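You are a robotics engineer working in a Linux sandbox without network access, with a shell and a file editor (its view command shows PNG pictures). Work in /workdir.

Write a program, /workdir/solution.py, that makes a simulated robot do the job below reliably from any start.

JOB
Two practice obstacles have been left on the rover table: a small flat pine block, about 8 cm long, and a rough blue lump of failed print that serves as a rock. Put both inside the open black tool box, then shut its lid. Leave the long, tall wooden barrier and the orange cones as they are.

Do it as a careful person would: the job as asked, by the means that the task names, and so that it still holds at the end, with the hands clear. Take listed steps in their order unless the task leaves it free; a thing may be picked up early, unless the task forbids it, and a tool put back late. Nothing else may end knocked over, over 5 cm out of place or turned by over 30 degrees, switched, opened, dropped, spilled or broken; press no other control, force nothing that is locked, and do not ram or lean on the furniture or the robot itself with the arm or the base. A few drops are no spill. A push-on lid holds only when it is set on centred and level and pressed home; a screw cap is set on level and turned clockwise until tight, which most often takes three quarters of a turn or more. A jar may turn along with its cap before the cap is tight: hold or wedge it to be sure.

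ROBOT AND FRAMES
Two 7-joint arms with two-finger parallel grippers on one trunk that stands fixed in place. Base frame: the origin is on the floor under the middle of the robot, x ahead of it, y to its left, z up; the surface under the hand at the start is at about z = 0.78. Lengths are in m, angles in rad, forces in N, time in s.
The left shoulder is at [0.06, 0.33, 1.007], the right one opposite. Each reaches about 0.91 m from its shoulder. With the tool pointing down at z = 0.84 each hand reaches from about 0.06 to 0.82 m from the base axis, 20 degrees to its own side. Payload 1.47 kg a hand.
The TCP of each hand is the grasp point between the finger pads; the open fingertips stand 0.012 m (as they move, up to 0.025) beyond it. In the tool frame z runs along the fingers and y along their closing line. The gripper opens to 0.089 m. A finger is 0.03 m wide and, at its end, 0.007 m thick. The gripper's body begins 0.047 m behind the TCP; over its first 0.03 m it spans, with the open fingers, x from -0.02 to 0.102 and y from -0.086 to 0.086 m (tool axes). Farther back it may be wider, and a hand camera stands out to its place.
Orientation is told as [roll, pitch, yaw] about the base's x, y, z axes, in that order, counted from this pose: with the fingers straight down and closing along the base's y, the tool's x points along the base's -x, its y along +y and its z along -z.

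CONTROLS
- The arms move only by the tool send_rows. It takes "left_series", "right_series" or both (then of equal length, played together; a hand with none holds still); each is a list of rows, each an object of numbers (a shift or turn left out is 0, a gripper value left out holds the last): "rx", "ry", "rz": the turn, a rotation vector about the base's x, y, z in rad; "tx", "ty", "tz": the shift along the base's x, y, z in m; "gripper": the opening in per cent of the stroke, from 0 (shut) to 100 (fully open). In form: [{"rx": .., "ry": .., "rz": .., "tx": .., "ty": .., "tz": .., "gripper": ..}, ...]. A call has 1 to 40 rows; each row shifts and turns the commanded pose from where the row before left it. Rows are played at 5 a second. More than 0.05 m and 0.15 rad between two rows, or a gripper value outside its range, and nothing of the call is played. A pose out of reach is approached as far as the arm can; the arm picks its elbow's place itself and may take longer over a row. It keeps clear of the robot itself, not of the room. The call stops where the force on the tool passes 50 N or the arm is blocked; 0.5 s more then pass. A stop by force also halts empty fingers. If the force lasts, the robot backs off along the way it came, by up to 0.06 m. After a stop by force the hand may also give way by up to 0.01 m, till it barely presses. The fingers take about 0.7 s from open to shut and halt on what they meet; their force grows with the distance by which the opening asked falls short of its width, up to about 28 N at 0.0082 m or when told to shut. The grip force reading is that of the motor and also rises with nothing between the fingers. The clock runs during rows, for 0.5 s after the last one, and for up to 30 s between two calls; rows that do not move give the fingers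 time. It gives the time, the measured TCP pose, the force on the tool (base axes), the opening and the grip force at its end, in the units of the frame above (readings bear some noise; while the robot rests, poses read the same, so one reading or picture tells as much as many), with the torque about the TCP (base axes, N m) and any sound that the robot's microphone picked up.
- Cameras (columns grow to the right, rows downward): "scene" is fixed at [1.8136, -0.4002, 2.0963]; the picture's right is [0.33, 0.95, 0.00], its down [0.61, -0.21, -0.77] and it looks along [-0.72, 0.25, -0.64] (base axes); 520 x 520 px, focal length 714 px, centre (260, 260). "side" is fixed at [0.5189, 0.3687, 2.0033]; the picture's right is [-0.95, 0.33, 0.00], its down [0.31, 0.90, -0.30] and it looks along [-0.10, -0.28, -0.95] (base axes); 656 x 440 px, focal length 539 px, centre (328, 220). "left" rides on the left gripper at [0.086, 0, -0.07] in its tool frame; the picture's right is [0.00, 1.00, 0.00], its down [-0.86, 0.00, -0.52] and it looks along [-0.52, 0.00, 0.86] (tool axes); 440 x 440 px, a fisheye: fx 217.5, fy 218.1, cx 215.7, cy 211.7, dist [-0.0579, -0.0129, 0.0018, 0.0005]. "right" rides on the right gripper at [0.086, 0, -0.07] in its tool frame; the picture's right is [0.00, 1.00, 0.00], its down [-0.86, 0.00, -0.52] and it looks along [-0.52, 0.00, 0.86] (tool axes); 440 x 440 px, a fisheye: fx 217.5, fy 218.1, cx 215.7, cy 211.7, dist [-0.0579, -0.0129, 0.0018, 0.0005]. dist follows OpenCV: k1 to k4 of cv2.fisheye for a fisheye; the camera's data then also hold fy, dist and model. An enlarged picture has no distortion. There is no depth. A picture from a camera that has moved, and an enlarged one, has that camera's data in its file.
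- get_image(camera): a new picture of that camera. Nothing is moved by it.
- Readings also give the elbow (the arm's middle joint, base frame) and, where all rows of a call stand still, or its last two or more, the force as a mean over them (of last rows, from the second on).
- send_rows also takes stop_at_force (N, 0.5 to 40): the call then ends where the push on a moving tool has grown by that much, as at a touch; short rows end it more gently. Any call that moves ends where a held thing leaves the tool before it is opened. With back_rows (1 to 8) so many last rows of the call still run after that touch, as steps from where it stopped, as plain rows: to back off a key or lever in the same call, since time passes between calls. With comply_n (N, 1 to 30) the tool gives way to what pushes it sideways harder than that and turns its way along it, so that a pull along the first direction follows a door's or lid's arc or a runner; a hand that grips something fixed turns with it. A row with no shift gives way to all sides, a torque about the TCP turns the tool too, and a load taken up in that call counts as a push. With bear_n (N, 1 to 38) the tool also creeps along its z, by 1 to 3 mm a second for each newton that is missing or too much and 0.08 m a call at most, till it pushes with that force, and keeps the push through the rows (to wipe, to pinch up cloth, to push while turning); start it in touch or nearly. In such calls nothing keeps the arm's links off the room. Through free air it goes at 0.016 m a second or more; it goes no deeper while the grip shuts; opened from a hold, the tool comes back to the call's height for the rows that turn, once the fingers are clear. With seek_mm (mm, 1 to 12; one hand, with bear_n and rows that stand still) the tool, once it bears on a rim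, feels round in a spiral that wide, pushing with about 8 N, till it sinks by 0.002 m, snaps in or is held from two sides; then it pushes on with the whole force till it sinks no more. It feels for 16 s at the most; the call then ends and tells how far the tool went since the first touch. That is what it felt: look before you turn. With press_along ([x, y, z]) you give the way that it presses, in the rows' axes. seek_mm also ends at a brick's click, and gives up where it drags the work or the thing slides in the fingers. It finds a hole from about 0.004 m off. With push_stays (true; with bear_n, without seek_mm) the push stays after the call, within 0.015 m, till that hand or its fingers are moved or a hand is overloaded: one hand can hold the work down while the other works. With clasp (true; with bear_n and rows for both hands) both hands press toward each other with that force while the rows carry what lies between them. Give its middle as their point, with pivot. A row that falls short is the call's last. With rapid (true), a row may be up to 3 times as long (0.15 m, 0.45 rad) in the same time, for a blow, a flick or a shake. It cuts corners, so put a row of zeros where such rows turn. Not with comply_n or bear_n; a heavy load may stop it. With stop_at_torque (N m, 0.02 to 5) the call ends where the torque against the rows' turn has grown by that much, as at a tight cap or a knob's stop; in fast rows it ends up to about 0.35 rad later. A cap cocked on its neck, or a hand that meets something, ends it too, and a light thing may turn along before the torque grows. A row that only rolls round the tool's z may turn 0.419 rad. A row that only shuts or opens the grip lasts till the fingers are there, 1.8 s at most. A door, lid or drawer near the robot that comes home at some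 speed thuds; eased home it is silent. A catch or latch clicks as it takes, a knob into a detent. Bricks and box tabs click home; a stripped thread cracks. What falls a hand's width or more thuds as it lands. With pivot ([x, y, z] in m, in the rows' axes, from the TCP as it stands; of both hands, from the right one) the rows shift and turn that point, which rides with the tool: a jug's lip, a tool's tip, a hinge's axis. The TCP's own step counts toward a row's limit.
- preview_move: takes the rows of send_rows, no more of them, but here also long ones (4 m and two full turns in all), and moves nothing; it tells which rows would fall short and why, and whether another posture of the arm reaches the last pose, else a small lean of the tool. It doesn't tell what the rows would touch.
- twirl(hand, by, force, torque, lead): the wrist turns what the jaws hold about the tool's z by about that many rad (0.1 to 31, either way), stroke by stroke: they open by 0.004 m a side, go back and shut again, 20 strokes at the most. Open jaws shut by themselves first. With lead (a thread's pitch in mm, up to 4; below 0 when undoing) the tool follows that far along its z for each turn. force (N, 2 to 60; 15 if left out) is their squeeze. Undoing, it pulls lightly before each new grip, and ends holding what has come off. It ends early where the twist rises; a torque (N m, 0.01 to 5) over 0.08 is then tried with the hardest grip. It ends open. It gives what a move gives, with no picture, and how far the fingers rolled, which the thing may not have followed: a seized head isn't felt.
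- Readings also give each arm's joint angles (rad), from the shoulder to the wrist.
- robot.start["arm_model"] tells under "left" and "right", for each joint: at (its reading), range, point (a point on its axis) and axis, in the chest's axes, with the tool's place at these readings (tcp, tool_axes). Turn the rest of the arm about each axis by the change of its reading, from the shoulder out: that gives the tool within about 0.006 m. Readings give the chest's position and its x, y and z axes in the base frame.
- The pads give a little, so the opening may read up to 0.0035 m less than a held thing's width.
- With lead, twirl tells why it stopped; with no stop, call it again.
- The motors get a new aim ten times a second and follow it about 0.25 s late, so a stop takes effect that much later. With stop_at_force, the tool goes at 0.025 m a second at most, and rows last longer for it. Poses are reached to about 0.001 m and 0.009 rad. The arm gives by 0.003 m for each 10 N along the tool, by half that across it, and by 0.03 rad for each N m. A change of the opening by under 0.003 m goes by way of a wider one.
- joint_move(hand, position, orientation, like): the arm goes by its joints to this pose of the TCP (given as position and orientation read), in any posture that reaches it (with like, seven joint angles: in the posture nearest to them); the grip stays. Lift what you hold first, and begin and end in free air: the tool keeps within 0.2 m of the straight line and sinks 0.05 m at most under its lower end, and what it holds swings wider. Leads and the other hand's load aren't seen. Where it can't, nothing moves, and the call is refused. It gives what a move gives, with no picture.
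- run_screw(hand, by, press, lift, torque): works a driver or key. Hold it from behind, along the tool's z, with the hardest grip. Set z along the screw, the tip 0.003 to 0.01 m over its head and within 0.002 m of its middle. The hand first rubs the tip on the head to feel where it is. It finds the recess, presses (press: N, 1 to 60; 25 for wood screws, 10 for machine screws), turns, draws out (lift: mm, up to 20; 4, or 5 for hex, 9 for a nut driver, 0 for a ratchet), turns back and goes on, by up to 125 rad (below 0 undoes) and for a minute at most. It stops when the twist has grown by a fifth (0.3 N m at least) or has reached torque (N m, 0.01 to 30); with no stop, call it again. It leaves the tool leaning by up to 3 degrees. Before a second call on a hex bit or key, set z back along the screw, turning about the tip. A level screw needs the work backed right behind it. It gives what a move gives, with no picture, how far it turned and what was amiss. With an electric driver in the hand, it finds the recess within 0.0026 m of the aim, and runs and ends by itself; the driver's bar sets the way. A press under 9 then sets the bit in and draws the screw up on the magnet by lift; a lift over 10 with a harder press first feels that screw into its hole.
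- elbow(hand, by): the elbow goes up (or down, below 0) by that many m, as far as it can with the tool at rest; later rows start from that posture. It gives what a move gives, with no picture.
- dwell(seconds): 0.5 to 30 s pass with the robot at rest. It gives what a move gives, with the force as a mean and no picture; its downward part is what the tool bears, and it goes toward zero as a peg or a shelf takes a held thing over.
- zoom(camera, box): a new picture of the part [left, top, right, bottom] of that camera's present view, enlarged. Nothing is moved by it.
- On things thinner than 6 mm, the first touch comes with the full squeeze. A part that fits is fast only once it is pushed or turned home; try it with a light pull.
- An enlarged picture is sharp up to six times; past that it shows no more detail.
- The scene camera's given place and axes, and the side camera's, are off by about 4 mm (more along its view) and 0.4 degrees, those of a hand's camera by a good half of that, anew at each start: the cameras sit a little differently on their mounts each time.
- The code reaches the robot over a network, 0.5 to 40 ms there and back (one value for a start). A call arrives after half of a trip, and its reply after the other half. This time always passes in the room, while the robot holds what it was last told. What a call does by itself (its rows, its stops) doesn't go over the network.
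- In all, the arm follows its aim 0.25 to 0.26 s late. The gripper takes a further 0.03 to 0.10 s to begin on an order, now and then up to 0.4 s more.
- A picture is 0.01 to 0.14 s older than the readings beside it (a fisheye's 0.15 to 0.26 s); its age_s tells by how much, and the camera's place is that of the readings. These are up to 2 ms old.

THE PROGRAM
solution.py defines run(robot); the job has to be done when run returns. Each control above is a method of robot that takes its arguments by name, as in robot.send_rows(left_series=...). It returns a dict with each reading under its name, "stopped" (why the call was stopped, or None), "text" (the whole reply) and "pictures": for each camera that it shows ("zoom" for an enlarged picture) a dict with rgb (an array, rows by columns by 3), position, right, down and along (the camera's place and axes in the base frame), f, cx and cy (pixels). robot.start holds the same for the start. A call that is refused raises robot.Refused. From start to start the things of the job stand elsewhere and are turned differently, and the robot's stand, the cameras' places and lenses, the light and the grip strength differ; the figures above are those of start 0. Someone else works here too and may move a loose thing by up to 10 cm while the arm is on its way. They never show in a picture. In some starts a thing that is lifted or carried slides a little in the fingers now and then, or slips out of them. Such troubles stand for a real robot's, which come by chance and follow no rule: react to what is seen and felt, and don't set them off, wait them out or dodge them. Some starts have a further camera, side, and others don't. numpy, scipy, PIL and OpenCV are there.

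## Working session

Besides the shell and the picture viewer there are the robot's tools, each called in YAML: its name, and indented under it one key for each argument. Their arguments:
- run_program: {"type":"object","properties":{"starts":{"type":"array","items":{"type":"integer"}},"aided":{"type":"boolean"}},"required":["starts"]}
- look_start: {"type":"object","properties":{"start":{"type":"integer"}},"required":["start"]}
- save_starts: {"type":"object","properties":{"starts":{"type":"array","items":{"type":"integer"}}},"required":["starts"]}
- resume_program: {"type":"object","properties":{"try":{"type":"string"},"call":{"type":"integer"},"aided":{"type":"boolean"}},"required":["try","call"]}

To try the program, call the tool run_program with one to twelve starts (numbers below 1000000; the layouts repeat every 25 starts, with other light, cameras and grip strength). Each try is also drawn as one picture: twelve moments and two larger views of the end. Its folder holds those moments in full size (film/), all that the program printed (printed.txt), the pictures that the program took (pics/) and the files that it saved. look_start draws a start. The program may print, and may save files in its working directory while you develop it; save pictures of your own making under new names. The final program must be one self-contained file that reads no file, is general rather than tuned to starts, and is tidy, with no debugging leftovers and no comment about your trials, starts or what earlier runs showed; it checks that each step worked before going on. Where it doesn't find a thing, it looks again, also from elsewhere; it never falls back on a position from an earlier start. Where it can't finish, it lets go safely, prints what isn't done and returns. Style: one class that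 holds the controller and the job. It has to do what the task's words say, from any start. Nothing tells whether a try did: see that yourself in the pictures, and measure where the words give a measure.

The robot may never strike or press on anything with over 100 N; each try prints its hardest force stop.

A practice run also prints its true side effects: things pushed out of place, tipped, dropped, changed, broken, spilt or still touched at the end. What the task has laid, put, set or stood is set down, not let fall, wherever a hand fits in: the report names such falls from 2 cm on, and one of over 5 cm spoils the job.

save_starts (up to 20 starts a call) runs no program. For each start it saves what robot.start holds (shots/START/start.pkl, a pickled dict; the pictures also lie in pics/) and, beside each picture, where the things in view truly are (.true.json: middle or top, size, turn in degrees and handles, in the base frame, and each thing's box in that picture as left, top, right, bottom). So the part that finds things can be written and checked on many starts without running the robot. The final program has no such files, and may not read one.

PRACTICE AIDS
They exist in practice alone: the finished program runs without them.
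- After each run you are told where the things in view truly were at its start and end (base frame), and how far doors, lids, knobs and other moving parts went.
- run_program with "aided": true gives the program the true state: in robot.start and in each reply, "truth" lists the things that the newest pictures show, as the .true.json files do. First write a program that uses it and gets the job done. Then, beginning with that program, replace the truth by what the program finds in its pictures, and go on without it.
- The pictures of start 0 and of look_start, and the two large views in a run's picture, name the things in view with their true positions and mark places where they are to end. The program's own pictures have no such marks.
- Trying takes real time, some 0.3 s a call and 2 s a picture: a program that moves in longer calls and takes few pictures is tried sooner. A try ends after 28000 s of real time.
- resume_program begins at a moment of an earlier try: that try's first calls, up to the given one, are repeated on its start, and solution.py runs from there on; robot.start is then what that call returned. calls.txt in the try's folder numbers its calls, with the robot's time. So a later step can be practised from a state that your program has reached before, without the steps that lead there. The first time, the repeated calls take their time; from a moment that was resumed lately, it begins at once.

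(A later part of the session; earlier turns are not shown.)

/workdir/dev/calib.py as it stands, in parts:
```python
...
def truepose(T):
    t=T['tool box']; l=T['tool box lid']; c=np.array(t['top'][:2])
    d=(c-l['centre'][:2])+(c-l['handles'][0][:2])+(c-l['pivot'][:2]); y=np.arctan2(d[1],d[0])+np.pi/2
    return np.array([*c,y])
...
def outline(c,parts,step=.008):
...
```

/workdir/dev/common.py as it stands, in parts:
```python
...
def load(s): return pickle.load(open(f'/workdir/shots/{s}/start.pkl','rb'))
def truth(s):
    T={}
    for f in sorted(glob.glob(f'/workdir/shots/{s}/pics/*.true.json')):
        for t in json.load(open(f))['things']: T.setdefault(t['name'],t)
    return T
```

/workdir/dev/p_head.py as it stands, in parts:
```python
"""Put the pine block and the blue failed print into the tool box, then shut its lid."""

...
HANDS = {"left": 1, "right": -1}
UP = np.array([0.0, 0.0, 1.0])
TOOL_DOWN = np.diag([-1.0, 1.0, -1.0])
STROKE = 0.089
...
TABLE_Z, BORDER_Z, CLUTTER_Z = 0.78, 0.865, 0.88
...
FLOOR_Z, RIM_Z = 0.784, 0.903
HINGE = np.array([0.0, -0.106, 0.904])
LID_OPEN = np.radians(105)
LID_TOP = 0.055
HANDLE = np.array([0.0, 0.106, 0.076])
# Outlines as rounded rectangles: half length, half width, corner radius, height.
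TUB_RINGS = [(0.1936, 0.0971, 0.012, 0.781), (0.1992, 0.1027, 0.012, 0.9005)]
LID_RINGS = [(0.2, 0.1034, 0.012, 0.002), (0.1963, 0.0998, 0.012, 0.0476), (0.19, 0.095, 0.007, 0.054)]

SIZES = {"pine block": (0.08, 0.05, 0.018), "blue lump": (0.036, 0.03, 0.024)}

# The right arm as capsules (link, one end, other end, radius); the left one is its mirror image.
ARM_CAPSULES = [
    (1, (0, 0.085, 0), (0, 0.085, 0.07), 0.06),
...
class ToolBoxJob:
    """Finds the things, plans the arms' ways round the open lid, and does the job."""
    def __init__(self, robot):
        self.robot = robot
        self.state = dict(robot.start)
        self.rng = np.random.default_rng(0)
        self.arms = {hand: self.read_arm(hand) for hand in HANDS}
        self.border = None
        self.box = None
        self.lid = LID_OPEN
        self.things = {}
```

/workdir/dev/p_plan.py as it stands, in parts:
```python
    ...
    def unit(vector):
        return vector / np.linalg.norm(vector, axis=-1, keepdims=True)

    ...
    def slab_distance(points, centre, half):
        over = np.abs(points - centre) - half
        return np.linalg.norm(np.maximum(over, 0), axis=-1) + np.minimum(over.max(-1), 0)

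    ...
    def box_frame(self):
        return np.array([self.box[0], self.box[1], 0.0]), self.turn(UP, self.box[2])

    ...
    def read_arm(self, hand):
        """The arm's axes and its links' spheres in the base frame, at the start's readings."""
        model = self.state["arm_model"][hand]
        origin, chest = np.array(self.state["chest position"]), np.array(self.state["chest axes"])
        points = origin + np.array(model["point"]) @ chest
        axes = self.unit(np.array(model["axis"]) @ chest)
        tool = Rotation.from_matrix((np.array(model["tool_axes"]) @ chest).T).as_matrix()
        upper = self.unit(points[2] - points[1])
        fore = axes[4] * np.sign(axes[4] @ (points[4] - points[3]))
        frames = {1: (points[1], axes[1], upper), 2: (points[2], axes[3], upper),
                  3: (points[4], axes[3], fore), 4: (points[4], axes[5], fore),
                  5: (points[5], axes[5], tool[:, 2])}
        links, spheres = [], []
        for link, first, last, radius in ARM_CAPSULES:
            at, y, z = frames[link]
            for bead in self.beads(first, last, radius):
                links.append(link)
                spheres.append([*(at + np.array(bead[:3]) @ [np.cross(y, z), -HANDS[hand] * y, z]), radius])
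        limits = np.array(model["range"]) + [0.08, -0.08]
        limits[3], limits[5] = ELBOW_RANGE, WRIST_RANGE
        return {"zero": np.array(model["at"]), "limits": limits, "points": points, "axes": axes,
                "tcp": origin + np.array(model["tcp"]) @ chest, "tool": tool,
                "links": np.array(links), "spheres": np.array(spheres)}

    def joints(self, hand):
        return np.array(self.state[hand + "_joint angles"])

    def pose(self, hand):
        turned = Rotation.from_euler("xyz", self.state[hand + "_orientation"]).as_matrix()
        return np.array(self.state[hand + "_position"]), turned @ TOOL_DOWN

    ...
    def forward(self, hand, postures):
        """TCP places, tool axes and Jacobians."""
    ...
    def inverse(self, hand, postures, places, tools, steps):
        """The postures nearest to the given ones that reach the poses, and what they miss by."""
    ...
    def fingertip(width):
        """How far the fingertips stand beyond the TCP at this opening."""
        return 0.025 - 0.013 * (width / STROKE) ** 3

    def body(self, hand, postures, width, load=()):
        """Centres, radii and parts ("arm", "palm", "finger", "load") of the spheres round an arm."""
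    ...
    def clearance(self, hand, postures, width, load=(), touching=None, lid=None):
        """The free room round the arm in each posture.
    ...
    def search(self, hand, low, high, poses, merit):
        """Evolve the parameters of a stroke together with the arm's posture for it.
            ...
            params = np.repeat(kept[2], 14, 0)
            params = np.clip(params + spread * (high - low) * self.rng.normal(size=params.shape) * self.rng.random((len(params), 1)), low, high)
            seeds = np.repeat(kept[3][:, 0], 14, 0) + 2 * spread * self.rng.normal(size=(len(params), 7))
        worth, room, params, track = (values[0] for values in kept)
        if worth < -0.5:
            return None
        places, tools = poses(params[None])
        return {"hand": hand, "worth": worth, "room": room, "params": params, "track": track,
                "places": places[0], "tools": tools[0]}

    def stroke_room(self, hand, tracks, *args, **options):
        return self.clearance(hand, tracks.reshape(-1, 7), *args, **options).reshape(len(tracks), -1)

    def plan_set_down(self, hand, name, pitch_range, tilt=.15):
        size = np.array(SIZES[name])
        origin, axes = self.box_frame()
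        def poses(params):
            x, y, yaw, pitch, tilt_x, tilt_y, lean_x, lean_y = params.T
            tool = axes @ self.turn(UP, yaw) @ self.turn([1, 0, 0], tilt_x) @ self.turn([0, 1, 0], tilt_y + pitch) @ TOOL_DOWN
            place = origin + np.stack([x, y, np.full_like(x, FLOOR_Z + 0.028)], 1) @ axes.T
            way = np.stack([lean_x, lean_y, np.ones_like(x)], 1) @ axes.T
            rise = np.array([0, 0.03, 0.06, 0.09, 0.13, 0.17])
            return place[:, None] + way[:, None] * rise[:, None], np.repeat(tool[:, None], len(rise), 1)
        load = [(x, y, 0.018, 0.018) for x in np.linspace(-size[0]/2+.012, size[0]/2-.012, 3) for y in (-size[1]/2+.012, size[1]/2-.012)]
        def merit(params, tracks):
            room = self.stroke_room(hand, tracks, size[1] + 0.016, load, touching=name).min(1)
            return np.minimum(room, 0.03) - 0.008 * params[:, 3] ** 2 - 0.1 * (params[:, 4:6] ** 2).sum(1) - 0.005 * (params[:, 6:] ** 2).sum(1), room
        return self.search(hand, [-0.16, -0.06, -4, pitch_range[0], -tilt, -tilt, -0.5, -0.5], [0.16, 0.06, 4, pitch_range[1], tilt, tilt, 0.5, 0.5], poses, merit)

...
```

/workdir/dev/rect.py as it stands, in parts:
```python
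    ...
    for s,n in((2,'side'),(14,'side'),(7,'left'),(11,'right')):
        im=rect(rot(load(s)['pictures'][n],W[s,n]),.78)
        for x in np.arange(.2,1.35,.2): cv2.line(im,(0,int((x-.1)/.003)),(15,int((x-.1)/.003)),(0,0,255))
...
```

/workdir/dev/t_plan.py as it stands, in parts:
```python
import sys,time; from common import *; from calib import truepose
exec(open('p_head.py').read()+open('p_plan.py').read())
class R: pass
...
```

```bash
cd /workdir/dev; cat > p_see.py <<'E'

    # ------------------------------------------------------------------ seeing

    def view(self, camera, picture):
        """A picture with its colours balanced on the table and the arms' spheres as they stand."""
        bodies = [self.body(hand, self.joints(hand)[None], self.state[hand + "_width"]) for hand in HANDS]
        spheres = np.concatenate([np.column_stack([centres[0], radii]) for centres, radii, _, _ in bodies])
        spheres[:, :3] -= picture["position"]
        spheres = spheres[np.linalg.norm(spheres[:, :3], axis=1) > spheres[:, 3] + 0.025]
        view = dict(picture, camera=camera, spheres=spheres, rgb=picture["rgb"].astype(np.float32))
        colours, seen = self.sample(view, self.grid((0.28, 1.1), (-0.6, 0.6), TABLE_Z, 0.02))
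        colours = colours[seen]
        colours = colours[np.ptp(colours, axis=1) < 0.35 * colours.max(1)]
        if len(colours) > 20:
            view["rgb"] *= 200 / np.median(colours[colours.sum(1) >= np.median(colours.sum(1))], axis=0)
        return view

    def look(self, cameras):
        self.act("dwell", seconds=0.5)
        return [self.view(camera, self.robot.get_image(camera=camera)["pictures"][camera]) for camera in cameras]

    @staticmethod
    def grid(x_range, y_range, z, cell):
        x, y = np.meshgrid(np.arange(*x_range, cell), np.arange(*y_range, cell), indexing="ij")
        return np.stack([x, y, np.full_like(x, z)], -1)

    @staticmethod
    def project(view, points):
        rays = points - view["position"]
        flat, depth = np.stack([rays @ view["right"], rays @ view["down"]], -1), rays @ view["along"]
        if view.get("model") == "fisheye":
            spread = np.linalg.norm(flat, axis=-1) + 1e-9
            angle = np.arctan2(spread, depth)
            bent = angle * np.polyval([*view["dist"][::-1], 1], angle ** 2)
            scale = np.where(angle < 1.05, bent, 9) / spread
        else:
            scale = 1 / np.maximum(depth, 1e-3)
        return flat * scale[..., None] * [view["f"], view.get("fy", view["f"])] + [view["cx"], view["cy"]]

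    def in_sight(self, view, points):
        """Which points lie in the picture and behind no part of the arms."""
        pixels = self.project(view, points)
        seen = ((pixels > 3) & (pixels < np.array(view["rgb"].shape[1::-1]) - 4)).all(-1)
        rays = points - view["position"]
        length = np.linalg.norm(rays, axis=-1)
        for *centre, radius in view["spheres"]:
            along = rays @ centre / length
            seen &= (along < 0) | (along > length) | (np.dot(centre, centre) - along ** 2 > radius ** 2)
        return seen

    def sample(self, view, points):
        """The colours at which a view shows a grid of points, and where it shows them at all."""
        pixels = self.project(view, points).astype(np.float32)
        return cv2.remap(view["rgb"], pixels, None, cv2.INTER_LINEAR), self.in_sight(view, points)

    @staticmethod
    def coloured(name, colours):
        red, green, blue = np.moveaxis(colours, -1, 0)
        if name == "blue lump":
            return (blue - red > 0.22 * (blue + red + 30)) & (blue > 1.15 * green)
        return (red - blue > 0.095 * (red + blue + 40)) & (green > 0.68 * red) & (green < 1.02 * red) & (red > 60)

    def find_border(self, views):
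        """The x at which the table's wooden near border ends."""
        points = self.grid((0.08, 0.4), (-0.5, 0.5), TABLE_Z, 0.003)
        edges = []
        for view in views:
            colours, seen = self.sample(view, points)
            enough = seen.sum(1) > 40
            wooden = enough & ((self.coloured("pine block", colours) & seen).sum(1) > 0.5 * seen.sum(1))
            if wooden.any() and view["position"][0] > 0.15:
                edges.append(points[wooden, 0, 0].max())
        if edges:
            self.border = float(np.median(edges))
        return bool(edges)

    def box_hulls(self, box, lid):
        """The corners of the tub and of the lid, each a convex body, in the base frame."""
        angles = np.radians([quarter + step for quarter in (0, 90, 180, 270) for step in (1, 30, 60, 89)])
        circle = np.column_stack([np.cos(angles), np.sin(angles)])
        tub, cover = (np.concatenate([np.column_stack([np.sign(circle) * [x - r, y - r] + r * circle, np.full(16, z)])
                                      for x, y, r, z in rings]) for rings in (TUB_RINGS, LID_RINGS))
        cover = HINGE + (cover - HINGE * [0, 1, 0]) @ self.turn([1, 0, 0], lid).T
        return [hull @ self.turn(UP, box[2]).T + [box[0], box[1], 0] for hull in (tub, cover)]

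    def flatten(self, view, hulls):
        """A pinhole projection from a view's place that is aimed at the box."""
        ahead = self.unit(np.concatenate(hulls).mean(0) - view["position"])
        across = self.unit(np.cross([0.1, 0, 1], ahead))
        axes = np.column_stack([across, np.cross(ahead, across), ahead])

        def flat(points):
            rays = (points - view["position"]) @ axes
            return (rays[..., :2] / np.maximum(rays[..., 2:], 0.01)).astype(np.float32)
        return flat

    @staticmethod
    def outside(corners, points):
        """How far plane points lie outside the convex hull of the corners."""
        ring = cv2.convexHull(corners)[:, 0]
        sides = np.roll(ring, -1, 0) - ring
        normals = np.column_stack([sides[:, 1], -sides[:, 0]]) / np.linalg.norm(sides, axis=1, keepdims=True)
        return (points @ normals.T - (ring * normals).sum(1)).max(-1)

    def guess_box(self, views):
        """The place and turn at which the box's sections best fill what is dark in every view."""
        cell, heights = 0.01, (0.8, 0.89, 0.98, 1.07)
        local = self.grid((-0.36, 0.365), (-0.36, 0.365), 0, cell)
        yaws = np.radians(np.arange(0, 360, 5))
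        scores = 0
        for z in heights:
            points = self.grid((0.2, 1.25), (-0.8, 0.8), z, cell)
            bright, witnesses = 0, 0
            for view in views:
                colours, seen = self.sample(view, points)
                bright, witnesses = bright + (seen & (colours.max(-1) > 120)), witnesses + seen
            solid = np.where(bright > 0, -1, np.minimum(witnesses, 2) / 2).astype(np.float32)
            layer = []
            for yaw in yaws:
                section = local @ self.turn(UP, yaw) + z * UP
                distance = np.minimum(self.slab_distance(section, [0, 0, 0.5], [0.195, 0.098, RIM_Z - 0.5]),
                                      self.slab_distance((section - HINGE) @ self.turn([1, 0, 0], self.lid),
                                                         [0, 0.106, 0.027], [0.195, 0.1, 0.027]))
                kernel = (distance < 0) - 0.25 * ((distance > 0.015) & (distance < 0.045))
                layer.append(cv2.filter2D(solid, -1, kernel.astype(np.float32), borderType=cv2.BORDER_CONSTANT))
            scores = scores + np.array(layer)
        turn, row, column = np.unravel_index(scores.argmax(), scores.shape)
        return np.array([*points[row, column, :2], yaws[turn]])

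    def outline_edges(self, view, state, shift, reach):
        """Match the box's outline in a view to dark-to-bright edges within reach (m) of it.

        Returns the outline's points as weights on the hulls' corners, the edges' pixels,
        their normals, and how many points were in sight.
        """
        hulls = self.box_hulls(state[:3], state[3])
        corners, flat = np.concatenate(hulls), self.flatten(view, hulls)
        weights, onward = [], []
        for own, other, offset in ((hulls[0], hulls[1], 0), (hulls[1], hulls[0], len(hulls[0]))):
            ring = np.eye(len(corners))[cv2.convexHull(flat(own), returnPoints=False)[:, 0] + offset]
            for first, last in zip(ring, np.roll(ring, -1, 0)):
                count = int(np.linalg.norm((last - first) @ corners) / 0.008 + 0.6)
                mixed = first + np.outer((np.arange(count) + 0.5) / max(count, 1), last - first)
                mixed = mixed[self.outside(flat(other), flat(mixed @ corners)) > 0.006]
                weights += list(mixed)
                onward += [0.01 * (last - first)] * len(mixed)
        seen = self.in_sight(view, np.array(weights) @ corners)
        weights, onward = np.array(weights)[seen], np.array(onward)[seen]
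        pixels = self.project(view, weights @ corners)
        normals = self.unit(self.project(view, (weights + onward) @ corners) - pixels)[:, ::-1] * [1, -1]
        span = 3 + np.ceil(reach * view["f"] / np.linalg.norm(corners.mean(0) - view["position"]))
        steps = np.arange(-span, span + 0.1, 0.5)
        lines = (pixels + shift * view["f"])[:, None] + normals[:, None] * steps[:, None]
        grey = map_coordinates(view["rgb"].mean(2), [lines[..., 1], lines[..., 0]], order=1, mode="nearest")
        rise = (grey[:, 4:] - grey[:, :-4]) * (grey[:, :-4] < 125)
        peak = rise[:, 2:-2].argmax(1)[:, None] + np.arange(5)
        near = np.take_along_axis(rise, peak, 1)
        share = np.maximum(near - 0.5 * near[:, 2:3], 0) + 1e-9
        offsets = (steps[2:-2][peak] * share).sum(1) / share.sum(1)
        sharp = near[:, 2] > 30
        edges = pixels + shift * view["f"] + normals * offsets[:, None]
        return weights[sharp], edges[sharp], normals[sharp], len(weights)

    def fit_box(self, views, box, lid):
        """Refine the box's place, turn and lid angle, and each camera's aim, on the outline."""
        known = np.concatenate([self.aims.get(view["camera"], np.zeros(2)) for view in views])
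        doubt = np.repeat([0.001 if view["camera"] in self.aims else 0.003 if view["camera"] in HANDS else 0.008
                           for view in views], 2)
        state = np.concatenate([box, [lid], known])
        trust = np.concatenate([[10, 10, 5, 20], 1 / doubt])
        for reach in (0.025, 0.018, 0.012, 0.006, 0.003, 0.002):
            found = [self.outline_edges(view, state, shift, reach) for view, shift in zip(views, state[4:].reshape(-1, 2))]

            def misfit(values):
                corners = np.concatenate(self.box_hulls(values[:3], values[3]))
                return np.concatenate([((self.project(view, weights @ corners) + shift * view["f"] - edges) * normals).sum(1)
                                       for view, shift, (weights, edges, normals, _) in zip(views, values[4:].reshape(-1, 2), found)])
            for _ in range(3):
                error = misfit(state)
                slopes = np.column_stack([misfit(state + 1e-5 * step) - error for step in np.eye(len(state))]) / 1e-5
                weight = 0.5 / np.sqrt(1 + (error / (0.5 + 100 * reach)) ** 2)
                pull = np.concatenate([np.zeros(4), state[4:] - known])
                state = state - np.linalg.lstsq(np.concatenate([slopes * weight[:, None], np.diag(trust)]),
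                                                np.concatenate([error * weight, pull * trust]), rcond=None)[0]
        matched = np.sum(np.abs(misfit(state)) < 1.2) / max(sum(entry[3] for entry in found), 100)
        return state[:3], state[3], state[4:].reshape(-1, 2), matched

    def find_box(self, views):
        """Update the box's place from these views; False if its outline is not matched."""
        fits = [self.fit_box(views, self.box, self.lid)] if self.box is not None else []
        if not fits or fits[0][3] < 0.6:
            fits.append(self.fit_box(views, self.guess_box(views), self.lid))
        box, lid, aims, matched = max(fits, key=lambda fit: fit[3])
        print("box", box.round(4), round(np.degrees(lid), 1), round(matched, 2))  # DEBUG
        if matched < 0.4:
            return False
        self.box = box
        self.lid = LID_OPEN if abs(lid - LID_OPEN) < 0.06 else lid
        self.aims.update({view["camera"]: aim for view, aim in zip(views, aims) if view["camera"] not in HANDS})
        return True

    def sightings(self, name, view, x_range, y_range, cell):
        """Patches of the thing's colour and about its size that a view shows lying on the table."""
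        size = np.array(SIZES[name])
        points = self.grid(x_range, y_range, TABLE_Z + SEEN_HEIGHT[name], cell)
        colours, seen = self.sample(view, points)
        rays = view["position"] - points
        at_border = points[..., 0] + rays[..., 0] * (BORDER_Z - points[..., 2]) / rays[..., 2]
        seen &= np.minimum(at_border, points[..., 0]) > self.border + 0.005
        mask = (self.coloured(name, colours) & seen).astype(np.uint8)
        mask = cv2.morphologyEx(cv2.morphologyEx(mask, cv2.MORPH_CLOSE, np.ones((3, 3))), cv2.MORPH_OPEN, np.ones((3, 3)))
        found = []
        for contour in cv2.findContours(mask, cv2.RETR_EXTERNAL, cv2.CHAIN_APPROX_NONE)[0]:
            (column, row), sides, angle = cv2.minAreaRect(contour)
            centre = points[0, 0] + [row * cell, column * cell, 0]
            yaw = np.radians((90 if sides[0] > sides[1] else 0) - angle)
            sight = self.unit(view["position"] - centre)
            smear = np.abs(sight @ self.turn(UP, yaw))[:2] / sight[2] * 2 * SEEN_HEIGHT[name]
            extent = (np.sort(sides)[::-1] + 1) * cell - smear
            doubt = np.abs(extent / size[:2] - 1).max()
            if doubt < 0.7 and cv2.contourArea(contour) > 0.55 * sides[0] * sides[1]:
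                found.append({"centre": centre, "yaw": yaw, "extent": extent, "doubt": doubt, "camera": view["camera"],
                              "range": np.linalg.norm(view["position"] - centre)})
        return found

    def find_thing(self, name, views):
        """Search the whole table; the place on which the views agree best wins."""
        found = [entry for view in views
                 for entry in self.sightings(name, view, (self.border, self.border + 0.9), (-0.72, 0.72), 0.003)]
        votes = [sum(max(0.6 - other["doubt"], 0) for other in found
                     if np.linalg.norm(other["centre"] - entry["centre"]) < 0.04) - entry["doubt"] * 0.3
                 for entry in found]
        if not found or max(votes) < 0.2:
            return False
        best = found[int(np.argmax(votes))]
        self.things[name] = {"centre": best["centre"], "yaw": best["yaw"], "size": np.array(SIZES[name])}
        return True
E
python3 - <<'E'
s=open('p_head.py').read()
s=s.replace('''0.024)}
''','''0.024)}
# The height of the middle of each thing's outline: the lump is a thin plate with strands on top.
SEEN_HEIGHT = {"pine block": 0.009, "blue lump": 0.003}
''',1).replace("        self.things = {}\n","        self.things = {}\n        self.aims = {}\n")
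open('p_head.py','w').write(s)
E
cat > t_see.py <<'E'
import sys,time; from common import *; from calib import truepose
exec(open('p_head.py').read()+open('p_plan.py').read()+''.join(l for l in open('p_see.py') if 'DEBUG' not in l))
class R: pass
np.set_printoptions(precision=1,suppress=True,linewidth=200)
wrap=lambda a,p=2*np.pi:(a+p/2)%p-p/2
for s in range(20):
    r=R(); r.start=load(s); T=truth(s); tp=truepose(T)+[0,0,np.pi]; o=f'{s:2}'
    for cams in (('scene','side','left','right'),('scene','left','right')):
        j=ToolBoxJob(r); t=time.time()
        V=[j.view(c,r.start['pictures'][c]) for c in cams]
        j.find_border(V); g=j.guess_box(V); b,l,a,m=j.fit_box(V,g,LID_OPEN)
        e=lambda b:np.r_[(b-tp)[:2]*1000,np.degrees(wrap(b[2]-tp[2]))]
        o+=f" | brd {(j.border-T['pine block']['centre'][0]+.15)*1000:.0f} g{e(g).round().astype(int)} f{e(b)} {np.degrees(l):.1f} m{m:.2f}"
        for n,tn in(('pine block','pine block'),('blue lump','failed print')):
            if j.find_thing(n,V): th=j.things[n]; o+=f" {np.r_[(th['centre']-T[tn]['centre'])[:2]*1000,np.degrees(wrap(th['yaw']-np.radians(T[tn]['yaw']),np.pi))].round().astype(int)}"
            else: o+=' NONE'
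    print(o,round(time.time()-t,1))
E
python3 t_see.py | tr -s ' '
```

```text
 0 | brd -5 g[-9 6 -2] f[-0.2 -2.6 -0.2] 104.4 m0.73 [-25 13 0] [-25 20 2] | brd -4 g[-9 6 -2] f[ 0.3 -2.1 -0.2] 104.5 m0.72 [-25 13 0] [-26 20 2] 1.5
 1 | brd -2 g[-12 -2 1] f[-1.8 0.4 -0. ] 104.9 m0.85 [ 1 -2 0] [-11 -9 1] | brd -2 g[-12 -2 1] f[-1. 0.7 -0.1] 105.0 m0.83 [ 1 -2 0] [-11 -9 1] 1.5
 2 | brd -4 g[-6 -6 -2] f[ 0.1 -2.8 -0.1] 104.9 m0.84 [-10 -10 0] [-7 2 6] | brd -1 g[-6 -6 -2] f[ 0.1 -3.2 -0.3] 104.9 m0.81 [-10 -10 0] [-6 -6 -3] 1.5
 3 | brd -3 g[2 3 1] f[-1. -1.8 -0.3] 105.1 m0.85 [ -5 -11 0] [ -6 -4 -65] | brd -5 g[-8 3 -4] f[-1.8 -2.3 -0.5] 105.0 m0.81 [ -6 -11 0] [ -6 -4 -65] 1.5
 4 | brd -5 g[-1 2 0] f[ 0.9 -1.3 -0.1] 105.3 m0.79 [-2 13 0] [-4 -8 0] | brd -5 g[-1 2 0] f[ 0.4 -0.4 -0. ] 104.9 m0.79 [-2 13 0] [-4 17 0] 1.5
 5 | brd -3 g[-3 2 1] f[-1.5 0.2 0.2] 104.8 m0.73 [-2 2 0] [-6 6 -7] | brd -2 g[-3 2 1] f[-1.2 0.2 0.3] 105.0 m0.71 [0 2 0] [-3 5 -7] 1.5
 6 | brd -2 g[-5 -2 2] f[-2.8 -3. 0.3] 104.9 m0.73 [-2 -3 0] [-2 -6 5] | brd -2 g[-5 -2 2] f[-3.8 -1.9 0.3] 104.3 m0.68 [7 1 0] [-2 -6 5] 1.6
 7 | brd -0 g[-7 -1 -1] f[ 1.8 -0.2 -0.3] 105.1 m0.82 [-3 -8 0] [ 0 -6 1] | brd -2 g[-17 -1 -1] f[ 1.3 -0.9 -0.5] 104.9 m0.79 [-2 -8 0] [ 0 -6 1] 1.5
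 8 | brd 1 g[-1 -2 -1] f[ 0.3 -5.6 -0.3] 104.9 m0.82 [5 1 0] [ 1 -5 -5] | brd -1 g[-1 -2 -1] f[-0.2 -5.9 -0.2] 104.8 m0.76 [5 1 0] [ 1 -5 -5] 1.5
 9 | brd -2 g[-5 3 -1] f[-0.9 -1.2 -0.1] 104.4 m0.81 [ 0 -3 0] [ 1 -3 -2] | brd -2 g[-5 3 -1] f[-1.5 -1.5 -0. ] 104.1 m0.79 [ 3 -3 0] [ -3 7 -29] 1.6
10 | brd -3 g[-5 3 2] f[ 0.4 -0. 0.1] 104.5 m0.77 [-2 -7 0] [-3 -2 2] | brd -5 g[-5 3 2] f[ 0.6 -0.6 0.1] 105.3 m0.75 [-2 -7 0] [-3 -3 -2] 1.6
11 | brd -7 g[-9 10 -2] f[ 1.8 -1.1 0.3] 105.0 m0.86 [-5 -1 0] [ 1 1 74] | brd -2 g[ 1 0 -2] f[ 2.2 -1.2 0.2] 105.0 m0.86 [-7 -1 0] [ 1 -1 -7] 1.6
12 | brd -2 g[-11 -3 1] f[-0.8 -5.4 -0.1] 104.3 m0.81 [-5 -8 0] [ -3 -5 -12] | brd -1 g[-11 -3 1] f[-0.3 -5.7 -0.1] 105.0 m0.84 [-4 -8 0] [ -3 -5 -12] 1.5
13 | brd -3 g[-5 2 0] f[-1.6 -0.2 -0. ] 104.7 m0.78 [-2 -3 0] [ 1 -1 -4] | brd -2 g[5 2 0] f[-0.6 -0.5 -0.1] 104.8 m0.76 [-2 -1 0] [ 1 -1 -4] 1.6
14 | brd -3 g[-1 1 0] f[ 0.3 -2.9 -0.3] 105.0 m0.90 [-15 -14 0] [-10 -9 -1] | brd -5 g[-11 1 0] f[-0.4 -2.8 -0.4] 104.9 m0.88 [-14 -12 0] [-10 -9 -1] 1.5
15 | brd -4 g[-2 5 0] f[-0.8 -1.4 -0.2] 105.0 m0.75 [-5 -3 0] [-3 -4 -4] | brd -4 g[-2 5 0] f[-0.6 -1.3 -0.3] 105.1 m0.74 [2 2 0] [-3 -4 -4] 1.6
16 | brd -5 g[-11 -7 1] f[-1.5 -1.4 0.2] 104.3 m0.74 [-2 -1 0] [-3 1 -5] | brd -5 g[-11 -7 1] f[-1.2 -1.2 0.3] 104.4 m0.74 [-2 -1 0] [-6 -1 4] 1.6
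17 | brd -5 g[-2 -7 0] f[-4.8 -0.4 0.1] 104.7 m0.77 [-2 -1 0] [-1 -3 -1] | brd -8 g[-2 -7 0] f[-4.2 -0.4 0.1] 105.7 m0.78 [-8 -1 0] [-8 1 -9] 1.6
18 | brd -5 g[ 5 9 -2] f[-4.7 -4.5 -0.2] 105.7 m0.74 [-2 -2 0] [-8 0 11] | brd -8 g[ 5 9 -2] f[-5. -5. -0.2] 105.9 m0.72 [6 9 0] [-8 0 11] 1.5
19 | brd -2 g[-8 -7 1] f[ 0.9 -4.4 0.1] 104.8 m0.76 [ -4 -15 0] [ 2 -2 -3] | brd -4 g[-8 -7 1] f[ 0.7 -4.5 0. ] 104.5 m0.75 [ 2 -2 0] [ -5 -13 -3] 1.6
```

```bash
cd /workdir/dev; python3 - <<'E'
s=open('p_plan.py').read()
s=s[:s.index("    def plan_set_down")]
s+='''    def over(self, spots, floor, tools, width, leans):
        """A stroke that rises from where the fingertips just clear the floor over a spot."""
        tip, ahead = self.fingertip(width), tools[..., 2]
        places = spots - (tip - 0.008) * ahead
        places[:, 2] = floor + TIP_GAP - tip * ahead[:, 2] + 0.015 * np.abs(tools[:, 2, 0])
        ways = np.column_stack([leans, np.ones(len(leans))])
        return places[:, None] + ways[:, None] * RISES[:, None], np.repeat(tools[:, None], len(RISES), 1)

    def plan_grasp(self, hand, name):
        """Parameters: which pair of sides to grip, the tool's pitch, and the lean of the way in."""
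        size = self.things[name]["size"]
        quarters = 1 if size[0] < 0.06 else 2
        width = size[1] if quarters == 2 else size[:2].mean()
        opening = min(width + 0.03, STROKE)

        def poses(params):
            thing = self.things[name]
            yaw = thing["yaw"] + np.floor(params[:, 0]) * quarters * np.pi / 2
            tools = self.turn(UP, yaw) @ self.turn([0, 1, 0], params[:, 1]) @ TOOL_DOWN
            return self.over(thing["centre"], TABLE_Z, tools, width, params[:, 2:] + tools[:, :2, 2] / tools[:, 2:, 2])

        def merit(params, tracks):
            room = self.stroke_room(hand, tracks, opening, touching=name).min(1)
            return np.minimum(room, 0.025) - 0.04 * params[:, 1] ** 2 - 0.05 * (params[:, 2:] ** 2).sum(1), room

        plan = self.search(hand, [0, -0.5, -0.3, -0.3], [3.999, 0.5, 0.3, 0.3], poses, merit)
        return plan and dict(plan, width=width, opening=opening)

    def load_of(self, name, grasp):
        """Spheres round a thing in the axes of the tool that has grasped it."""
        thing = self.things[name]
        x, y = np.maximum(thing["size"][:2] / 2 - 0.011, 0)
        beads = np.array(self.beads((-x, -y, 0), (x, -y, 0), 0.017) + self.beads((-x, y, 0), (x, y, 0), 0.017))
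        centres = thing["centre"] * [1, 1, 0] + (TABLE_Z + 0.012) * UP + beads[:, :3] @ self.turn(UP, thing["yaw"]).T
        return np.column_stack([(centres - grasp["places"][0]) @ grasp["tools"][0], beads[:, 3]])

    def plan_set_down(self, name, grasp, load, in_box):
        """Parameters: the spot, the thing's turn and slight tilt, and the lean of the way in."""
        hand, pitch = grasp["hand"], grasp["params"][1]

        def poses(params):
            origin, axes = self.box_frame() if in_box else (np.zeros(3), np.eye(3))
            x, y, yaw, roll, tilt = params[:, :5].T
            tools = axes @ self.turn(UP, yaw) @ self.turn([1, 0, 0], roll) @ self.turn([0, 1, 0], pitch + tilt) @ TOOL_DOWN
            spots = origin + np.column_stack([x, y]) @ axes[:, :2].T
            return self.over(spots, FLOOR_Z if in_box else TABLE_Z, tools, grasp["width"], params[:, 5:] @ axes[:2, :2].T)

        def merit(params, tracks):
            room = self.stroke_room(hand, tracks, grasp["width"] + LET_GO, load, touching=name).min(1)
            tidy = 0.1 * (params[:, 3:5] ** 2).sum(1) + 0.008 * (params[:, 5:] ** 2).sum(1)
            if in_box:
                return np.minimum(room, 0.03) - tidy, room
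            return np.minimum(room, 0.06) - 4 * tidy - 0.1 * HANDS[hand] * params[:, 1], room

        low, high = ([-0.16, -0.06], [0.16, 0.06]) if in_box else ([self.border + 0.09, -0.15], [self.border + 0.25, 0.15])
        return self.search(hand, [*low, -4, -0.2, -0.2, -0.5, -0.5], [*high, 4, 0.2, 0.2, 0.5, 0.5], poses, merit)

    def plan_lid(self, hand):
        """Parameters: the spot on the handle, the camera's side, the tool's lean along the handle,
        and its lean round the handle with the lid open and shut."""
        share = np.concatenate([[0], np.linspace(0, 1, 15), [1]])
        back = np.concatenate([[0.05], np.zeros(15), [0.05]])
        angles = self.lid * (1 - share)

        def poses(params):
            origin, axes = self.box_frame()
            along, side, lean, first, last = params.T
            tools = self.turn([0, 1, 0], lean) @ self.turn(UP, np.pi * (side > 0)) @ TOOL_DOWN
            tools = self.turn([1, 0, 0], np.outer(first, 1 - share) + np.outer(last, share)) @ tools[:, None]
            tips = np.outer(along, [1, 0, 0]) + [0, HANDLE[1], LID_TOP + 0.006] + np.outer(0.015 * np.abs(np.sin(lean)), UP)
            places = tips[:, None] - tools[..., 2] * (self.fingertip(HANDLE_WIDTH) + back[:, None])
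            swing = self.turn([1, 0, 0], angles)
            return origin + (HINGE + np.einsum("kij,nkj->nki", swing, places)) @ axes.T, axes @ swing @ tools

        def merit(params, tracks):
            lid = np.tile(angles[::2], len(tracks))
            room = self.stroke_room(hand, tracks[:, ::2], HANDLE_OPENING, touching="lid", lid=lid).min(1)
            return np.minimum(room, 0.028) - 0.02 * params[:, 2] ** 2 - 0.05 * (params[:, 3:] ** 2).sum(1), room

        return self.search(hand, [-0.035, -1, -0.7, -0.45, -0.45], [0.035, 1, 0.7, 0.45, 0.45], poses, merit)

    def plan_route(self, hand, goal, load):
        """Postures between which the joints can go straight to the goal (two random trees)."""
        start, width = self.joints(hand), self.state[hand + "_width"]
        ends = np.array([start, goal])
        room_at_ends = self.clearance(hand, ends, width, load)

        def free(first, last):
            postures = np.linspace(first, last, 2 + int(np.abs(last - first).max() / 0.04))
            away = np.abs(postures[:, None, :6] - ends[:, :6]).max(2)
            wanted = np.minimum((room_at_ends + 0.06 * away).min(1) - 0.004, 0.04)
            return (self.clearance(hand, postures, width, load) >= wanted).all()

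        if free(start, goal):
            return [goal]
        limits = self.arms[hand]["limits"]
        trees = [[[start]], [[goal]]]
        for attempt in range(3000):
            grown, other = trees[attempt % 2], trees[1 - attempt % 2]
            aim = start + self.rng.random() * (goal - start) + self.rng.normal(size=7) * min(0.25 + attempt / 500, 1)
            aim = np.clip(aim, limits[:, 0], limits[:, 1])
            branch = min(grown, key=lambda path: np.linalg.norm(path[-1] - aim))
            aim = branch[-1] + (aim - branch[-1]) * min(1, 0.7 / np.linalg.norm(aim - branch[-1]))
            if free(branch[-1], aim):
                grown.append(branch + [aim])
                facing = min(other, key=lambda path: np.linalg.norm(path[-1] - aim))
                if free(aim, facing[-1]):
                    route = grown[-1] + facing[::-1] if attempt % 2 == 0 else facing + grown[-1][::-1]
                    break
        else:
            return None
        for _ in range(40):
            first, last = np.sort(self.rng.uniform(0, len(route) - 1, 2))
            cut = [route[int(at)] + at % 1 * (route[int(at) + 1] - route[int(at)]) for at in (first, last)]
            if int(last) > int(first) and free(*cut):
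                route = route[:int(first) + 1] + cut + route[int(last) + 1:]
        short = [0]
        while short[-1] < len(route) - 1:
            short.append(next(index for index in range(len(route) - 1, short[-1], -1)
                              if index == short[-1] + 1 or free(route[short[-1]], route[index])))
        return [route[index] for index in short[1:]]
'''
s=s.replace('''"places": places[0], "tools": tools[0]}''','''"poses": poses, "places": places[0], "tools": tools[0]}''')
open('p_plan.py','w').write(s)
s=open('p_head.py').read()
s=s.replace("HANDLE = np.array([0.0, 0.106, 0.076])\n","HANDLE = np.array([0.0, 0.106, 0.076])\nHANDLE_WIDTH, HANDLE_OPENING = 0.02, 0.052\n")
s=s.replace('''
# The right arm''','''
# Taking up and setting down: the fingertips' gap to the floor, the heights of a stroke's
# poses, and how much the fingers open to let go.
TIP_GAP = 0.002
RISES = np.array([0, 0.025, 0.055, 0.09, 0.13, 0.17])
LET_GO = 0.014

# The right arm''',1)
s=s.replace("        self.aims = {}\n","        self.aims = {}\n        self.cameras = list(robot.start[\"pictures\"])\n        self.rests = {}\n")
open('p_head.py','w').write(s)
s=open('p_see.py').read()
s=s.replace('''+ [view["cx"], view["cy"]]''','''+ [view["cx"] - 0.5, view["cy"] - 0.5]''')
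s=s.replace('''            found = [self.outline_edges''','''            if reach < 0.005 and abs(state[3] - LID_OPEN) < 0.05:
                state[3], trust[3] = LID_OPEN, 1e5
            found = [self.outline_edges''').replace('''        self.box = box
        self.lid = LID_OPEN if abs(lid - LID_OPEN) < 0.06 else lid
''','''        self.box, self.lid = box, lid
''')
s=s.replace('''    def sightings(self, name, view, x_range, y_range, cell):''','''    def sightings(self, name, view, x_range, y_range, cell, floor=TABLE_Z):''').replace("TABLE_Z + SEEN_HEIGHT[name], cell)","floor + SEEN_HEIGHT[name], cell)")
s+='''
    def look_closely(self, hand, name, floor=TABLE_Z):
        """Measure a thing from the hand above it; returns how far it lies from where it was thought."""
        thing = self.things[name]
        x, y, _ = thing["centre"]
        found = self.sightings(name, self.look([hand])[0], (x - 0.16, x + 0.16), (y - 0.16, y + 0.16), 0.001, floor)
        print("close", name, [(f["centre"].round(4), round(np.degrees(f["yaw"])), f["extent"].round(3)) for f in found])  # DEBUG
        if not found:
            del self.things[name]
            return np.inf
        best = min(found, key=lambda entry: entry["doubt"])
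        turned = (best["yaw"] - thing["yaw"] + np.pi / 2) % np.pi - np.pi / 2
        moved = np.linalg.norm(best["centre"][:2] - (x, y)) + 0.06 * abs(turned)
        thing.update(centre=best["centre"], yaw=thing["yaw"] + turned)
        return moved
'''
open('p_see.py','w').write(s)
E
cat > p_job.py <<'E'

    # ------------------------------------------------------------------ moving

    def act(self, control, **arguments):
        """Call a control and keep its readings; returns why it was stopped, if it was."""
        reply = getattr(self.robot, control)(**arguments)
        self.state.update(reply)
        if reply["stopped"] or reply.get("heard"): print("  !", reply["time"], control, reply["stopped"], reply.get("heard"))  # DEBUG
        return reply["stopped"]

    def grip(self, hand, width):
        self.act("send_rows", **{hand + "_series": [{"gripper": float(np.clip(100 * width / STROKE, 0, 100))}]})

    def glide(self, hand, places, tools, step=0.02, **options):
        """Take the TCP through the poses on straight lines; False if something stopped it."""
        place, tool = self.pose(hand)
        rows = []
        for next_place, next_tool in zip(places, tools):
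            shift, twist = next_place - place, Rotation.from_matrix(next_tool @ tool.T).as_rotvec()
            count = 1 + int(max(np.linalg.norm(shift) / step, np.linalg.norm(twist) / (5 * step)))
            rows += [dict(zip(("tx", "ty", "tz", "rx", "ry", "rz"), map(float, np.append(shift, twist) / count)))] * count
            place, tool = next_place, next_tool
        return not any(self.act("send_rows", **{hand + "_series": rows[first:first + 40]}, **options)
                       for first in range(0, len(rows), 40))

    def travel(self, hand, goal, load=()):
        """Go to a posture by a free route, in legs short enough to stay on it."""
        route = self.plan_route(hand, goal, load)
        if route is None:
            return False
        print("route", hand, len(route), np.round(goal, 2))  # DEBUG
        for corner in route:
            start = self.joints(hand)
            count = 1 + int(np.abs((corner - start) / [0.6, 0.5, 0.6, 0.6, 0.7, 0.7, 1.5]).max())
            for posture in np.linspace(start, corner, count + 1)[1:]:
                place, tool, _ = self.forward(hand, posture[None])
                orientation = Rotation.from_matrix(tool[0] @ TOOL_DOWN).as_euler("xyz")
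                try:
                    stopped = self.act("joint_move", hand=hand, position=place[0].tolist(),
                                       orientation=orientation.tolist(), like=posture.tolist())
                except self.robot.Refused as refusal:
                    print("refused", refusal)  # DEBUG
                    return False
                if np.abs(self.joints(hand) - posture).max() > 0.05: print("  off", (self.joints(hand) - posture).round(2))  # DEBUG
                if stopped or np.abs(self.joints(hand) - posture).max() > 0.25 or (len(load) and not self.holds(hand)):
                    return False
        return True

    def holds(self, hand):
        return self.state[hand + "_width"] > 0.01

    def park(self, hand):
        """Take an arm to its own side, from where its camera looks at the box."""
        side = HANDS[hand]
        rest, _ = self.inverse(hand, np.array([[-0.8, -0.5, 0, 1.8, 0, 1.8, 1.0]]), np.array([[0.3, 0.58 * side, 1.2]]),
                               (self.turn(UP, -side) @ TOOL_DOWN)[None], 30)
        return np.abs(self.joints(hand) - rest[0]).max() < 0.15 or any(self.travel(hand, rest[0]) for _ in range(2))

    def refresh(self, plan):
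        """Set a planned stroke on the latest measurements."""
        places, tools = plan["poses"](plan["params"][None])
        plan.update(places=places[0], tools=tools[0])
        return places[0], tools[0]

    # ------------------------------------------------------------------ the job

    def pick_up(self, name, grasp):
        hand = grasp["hand"]
        self.grip(hand, grasp["opening"])
        if not self.travel(hand, grasp["track"][-1]) or self.look_closely(hand, name) > 0.03:
            return False
        places, tools = self.refresh(grasp)
        if self.glide(hand, places[2:][::-1], tools[2:], stop_at_force=6) and self.look_closely(hand, name) < 0.015:
            places, tools = self.refresh(grasp)
            self.glide(hand, places[1::-1], tools[:2], step=0.004, stop_at_force=4)
            print("at grasp", (self.pose(hand)[0] - places[0]).round(4))  # DEBUG
            if self.pose(hand)[0][2] < places[0, 2] + 0.006:
                self.grip(hand, 0)
                print("width", self.state[hand + "_width"], self.state[hand + "_force"])  # DEBUG
                if not self.holds(hand):
                    self.grip(hand, grasp["opening"])
        self.glide(hand, places[places[:, 2] > self.pose(hand)[0][2] + 0.005], tools, step=0.012)
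        print("lifted", self.state[hand + "_width"], self.state[hand + "_force"])  # DEBUG
        return self.holds(hand) and self.state[hand + "_width"] < grasp["opening"] - 0.008

    def set_down(self, name, grasp, in_box):
        hand, load = grasp["hand"], self.load_of(name, grasp)
        for _ in range(4):
            plan = self.plan_set_down(name, grasp, load, in_box)
            print("set", plan["room"], plan["params"].round(2))  # DEBUG
            if not self.travel(hand, plan["track"][-1], load):
                if self.holds(hand):
                    continue
                return False
            planned = plan["places"]
            self.find_box(self.look(self.cameras))
            places, tools = self.refresh(plan)
            if np.abs(places - planned).max() > 0.01:
                continue
            if self.glide(hand, places[1:][::-1], tools[1:], stop_at_force=5):
                self.glide(hand, [places[0] - 0.008 * UP], tools[:1], step=0.002, stop_at_force=3)
            print("at floor", (self.pose(hand)[0] - places[0]).round(4), self.state[hand + "_force"], self.state[hand + "_width"])  # DEBUG
            down = self.pose(hand)[0][2] < places[0, 2] + 0.02
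            if down:
                place, tool = self.pose(hand)
                centre = place + tool @ load[:, :3].mean(0)
                along = tool @ (load[len(load) // 2 - 1, :3] - load[0, :3])
                self.things[name].update(centre=centre, yaw=np.arctan2(along[1], along[0]))
                self.grip(hand, self.state[hand + "_width"] + LET_GO)
            self.glide(hand, places[places[:, 2] > self.pose(hand)[0][2] + 0.005], tools, step=0.012)
            if down:
                self.look_closely(hand, name, FLOOR_Z if in_box else TABLE_Z)
                return True
        return False

    def stow(self, name):
        for attempt in range(8):
            if name not in self.things and not self.find_thing(name, self.look(self.cameras)):
                continue
            options = []
            for hand in HANDS:
                grasp = self.plan_grasp(hand, name)
                if grasp:
                    plan = self.plan_set_down(name, grasp, self.load_of(name, grasp), True)
                    print(name, hand, "grasp", round(grasp["room"], 3), round(grasp["worth"], 3), grasp["params"].round(2), plan and round(plan["room"], 3))  # DEBUG
                    direct = bool(plan) and min(plan["room"], grasp["room"]) > 0.008
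                    options.append((direct, grasp["worth"] + (plan["worth"] if direct else 0), hand, grasp))
            in_box, _, hand, grasp = max(options)
            self.park("left" if hand == "right" else "right")
            if self.pick_up(name, grasp):
                done = self.set_down(name, grasp, in_box)
                self.park(hand)
                if done and in_box:
                    return True
        return False

    def shut_lid(self):
        self.find_box(self.look(self.cameras))
        plans = [plan for plan in map(self.plan_lid, HANDS) if plan]
        plan = max(plans, key=lambda plan: plan["worth"])
        hand = plan["hand"]
        print("lid", hand, plan["room"], plan["params"].round(2))  # DEBUG
        self.grip(hand, HANDLE_OPENING)
        self.travel(hand, plan["track"][0])
        self.find_box(self.look(self.cameras))
        places, tools = self.refresh(plan)
        self.glide(hand, places[:2], tools[:2], step=0.005, stop_at_force=4)
        print("at handle", (self.pose(hand)[0] - places[1]).round(4), self.state[hand + "_force"])  # DEBUG
        self.grip(hand, 0)
        print("handle", self.state[hand + "_width"], self.state[hand + "_force"], self.state[hand + "_moment"])  # DEBUG
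        self.look([hand])  # DEBUG
        for index in range(2, 16, 2):
            self.glide(hand, places[index:index + 2], tools[index:index + 2], step=0.008)
            t = {t["name"]: t for t in self.robot.get_image(camera="scene").get("truth", [])}  # DEBUG
            print(index, self.state[hand + "_width"], self.state[hand + "_force"], self.state[hand + "_moment"], t.get("tool box lid", {}).get("now"))  # DEBUG
        self.grip(hand, HANDLE_OPENING)
        self.glide(hand, places[-1:], tools[-1:], step=0.012)
        self.lid = 0
        self.park(hand)
        self.find_box(self.look(self.cameras))

    def run(self):
        views = [self.view(camera, picture) for camera, picture in self.robot.start["pictures"].items()]
        self.find_border(views)
        self.find_box(views)
        spread = {hand + "_series": [{"ty": (0.28 * side - self.pose(hand)[0][1]) / 6}] * 6 for hand, side in HANDS.items()}
        self.act("send_rows", **spread)
        for hand in HANDS:
            self.park(hand)
        self.aims = {}
        later = self.look(self.cameras)
        self.find_box(views + [view for view in later if view["camera"] in HANDS])
        for name in SIZES:
            self.find_thing(name, later)
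        for name in SIZES:
            self.stow(name)
        self.shut_lid()


def run(robot):
    ToolBoxJob(robot).run()
E
cat > mk.sh <<'E'
cd /workdir/dev; cat p_head.py p_plan.py p_see.py p_job.py > ../solution.py
E
sh mk.sh; python3 t_see.py | tr -s ' ' | awk -F'|' '{print $1 $2}' | sed 's/g\[[^]]*\]//' | head -20
```

```text
 0  brd -4  f[ 1.9 -0.3 -0.3] 105.0 m0.71 [-8 8 0] [-23 20 2] 
 1  brd -2  f[-0.8 1.3 -0. ] 105.0 m0.85 [ 0 -6 0] [ 1 -6 -13] 
 2  brd -4  f[ 1.3 -1.5 -0.1] 105.0 m0.84 [-11 -7 0] [ 2 -2 -3] 
 3  brd -2  f[-0.1 -0.7 -0.3] 105.0 m0.85 [-6 -8 0] [ -4 -5 -20] 
 4  brd -2  f[ 1.8 0.4 -0.1] 105.0 m0.78 [ 0 13 0] [2 0 0] 
 5  brd -2  f[-0.4 0.8 0.2] 105.0 m0.72 [0 1 0] [-4 8 -7] 
 6  brd -0  f[-1.7 -2.1 0.3] 105.0 m0.73 [ 0 -3 0] [-1 -6 5] 
 7  brd -0  f[ 2.4 0.3 -0.3] 105.0 m0.81 [-3 -8 0] [-1 -5 1] 
 8  brd 2  f[ 1.7 -4.5 -0.4] 105.0 m0.82 [7 1 0] [ 4 -7 -5] 
 9  brd -2  f[ 0.8 0.2 -0.1] 105.0 m0.81 [-2 -3 0] [-1 -2 -6] 
10  brd -0  f[0.7 1.6 0.2] 105.0 m0.76 [-2 -4 0] [1 2 2] 
11  brd -7  f[2.9 0.2 0.3] 105.0 m0.86 [-7 2 0] [ 2 2 -7] 
12  brd -2  f[ 0.3 -3.9 -0. ] 105.0 m0.81 [-5 -5 0] [-4 -3 2] 
13  brd -2  f[ 0.1 0.7 -0.1] 105.0 m0.77 [-6 2 0] [ 2 2 -4] 
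14  brd -0  f[ 1.5 -1.7 -0.3] 105.0 m0.90 [-15 -11 0] [ 0 2 -1] 
15  brd -4  f[-0.2 -0.4 -0.2] 105.0 m0.74 [-1 -1 0] [-2 -1 -4] 
16  brd -3  f[0.1 1.6 0.1] 105.0 m0.74 [-3 3 0] [-4 0 4] 
17  brd -2  f[-3.8 0.9 0.1] 105.0 m0.77 [-6 -4 0] [ 1 -4 0] 
18  brd -5  f[-4.4 -1.8 -0.2] 105.0 m0.70 [7 9 0] [ 8 11 0] 
19  brd -2  f[ 1.8 -3.2 0.1] 105.0 m0.75 [2 0 0] [ 2 1 -3] 
```

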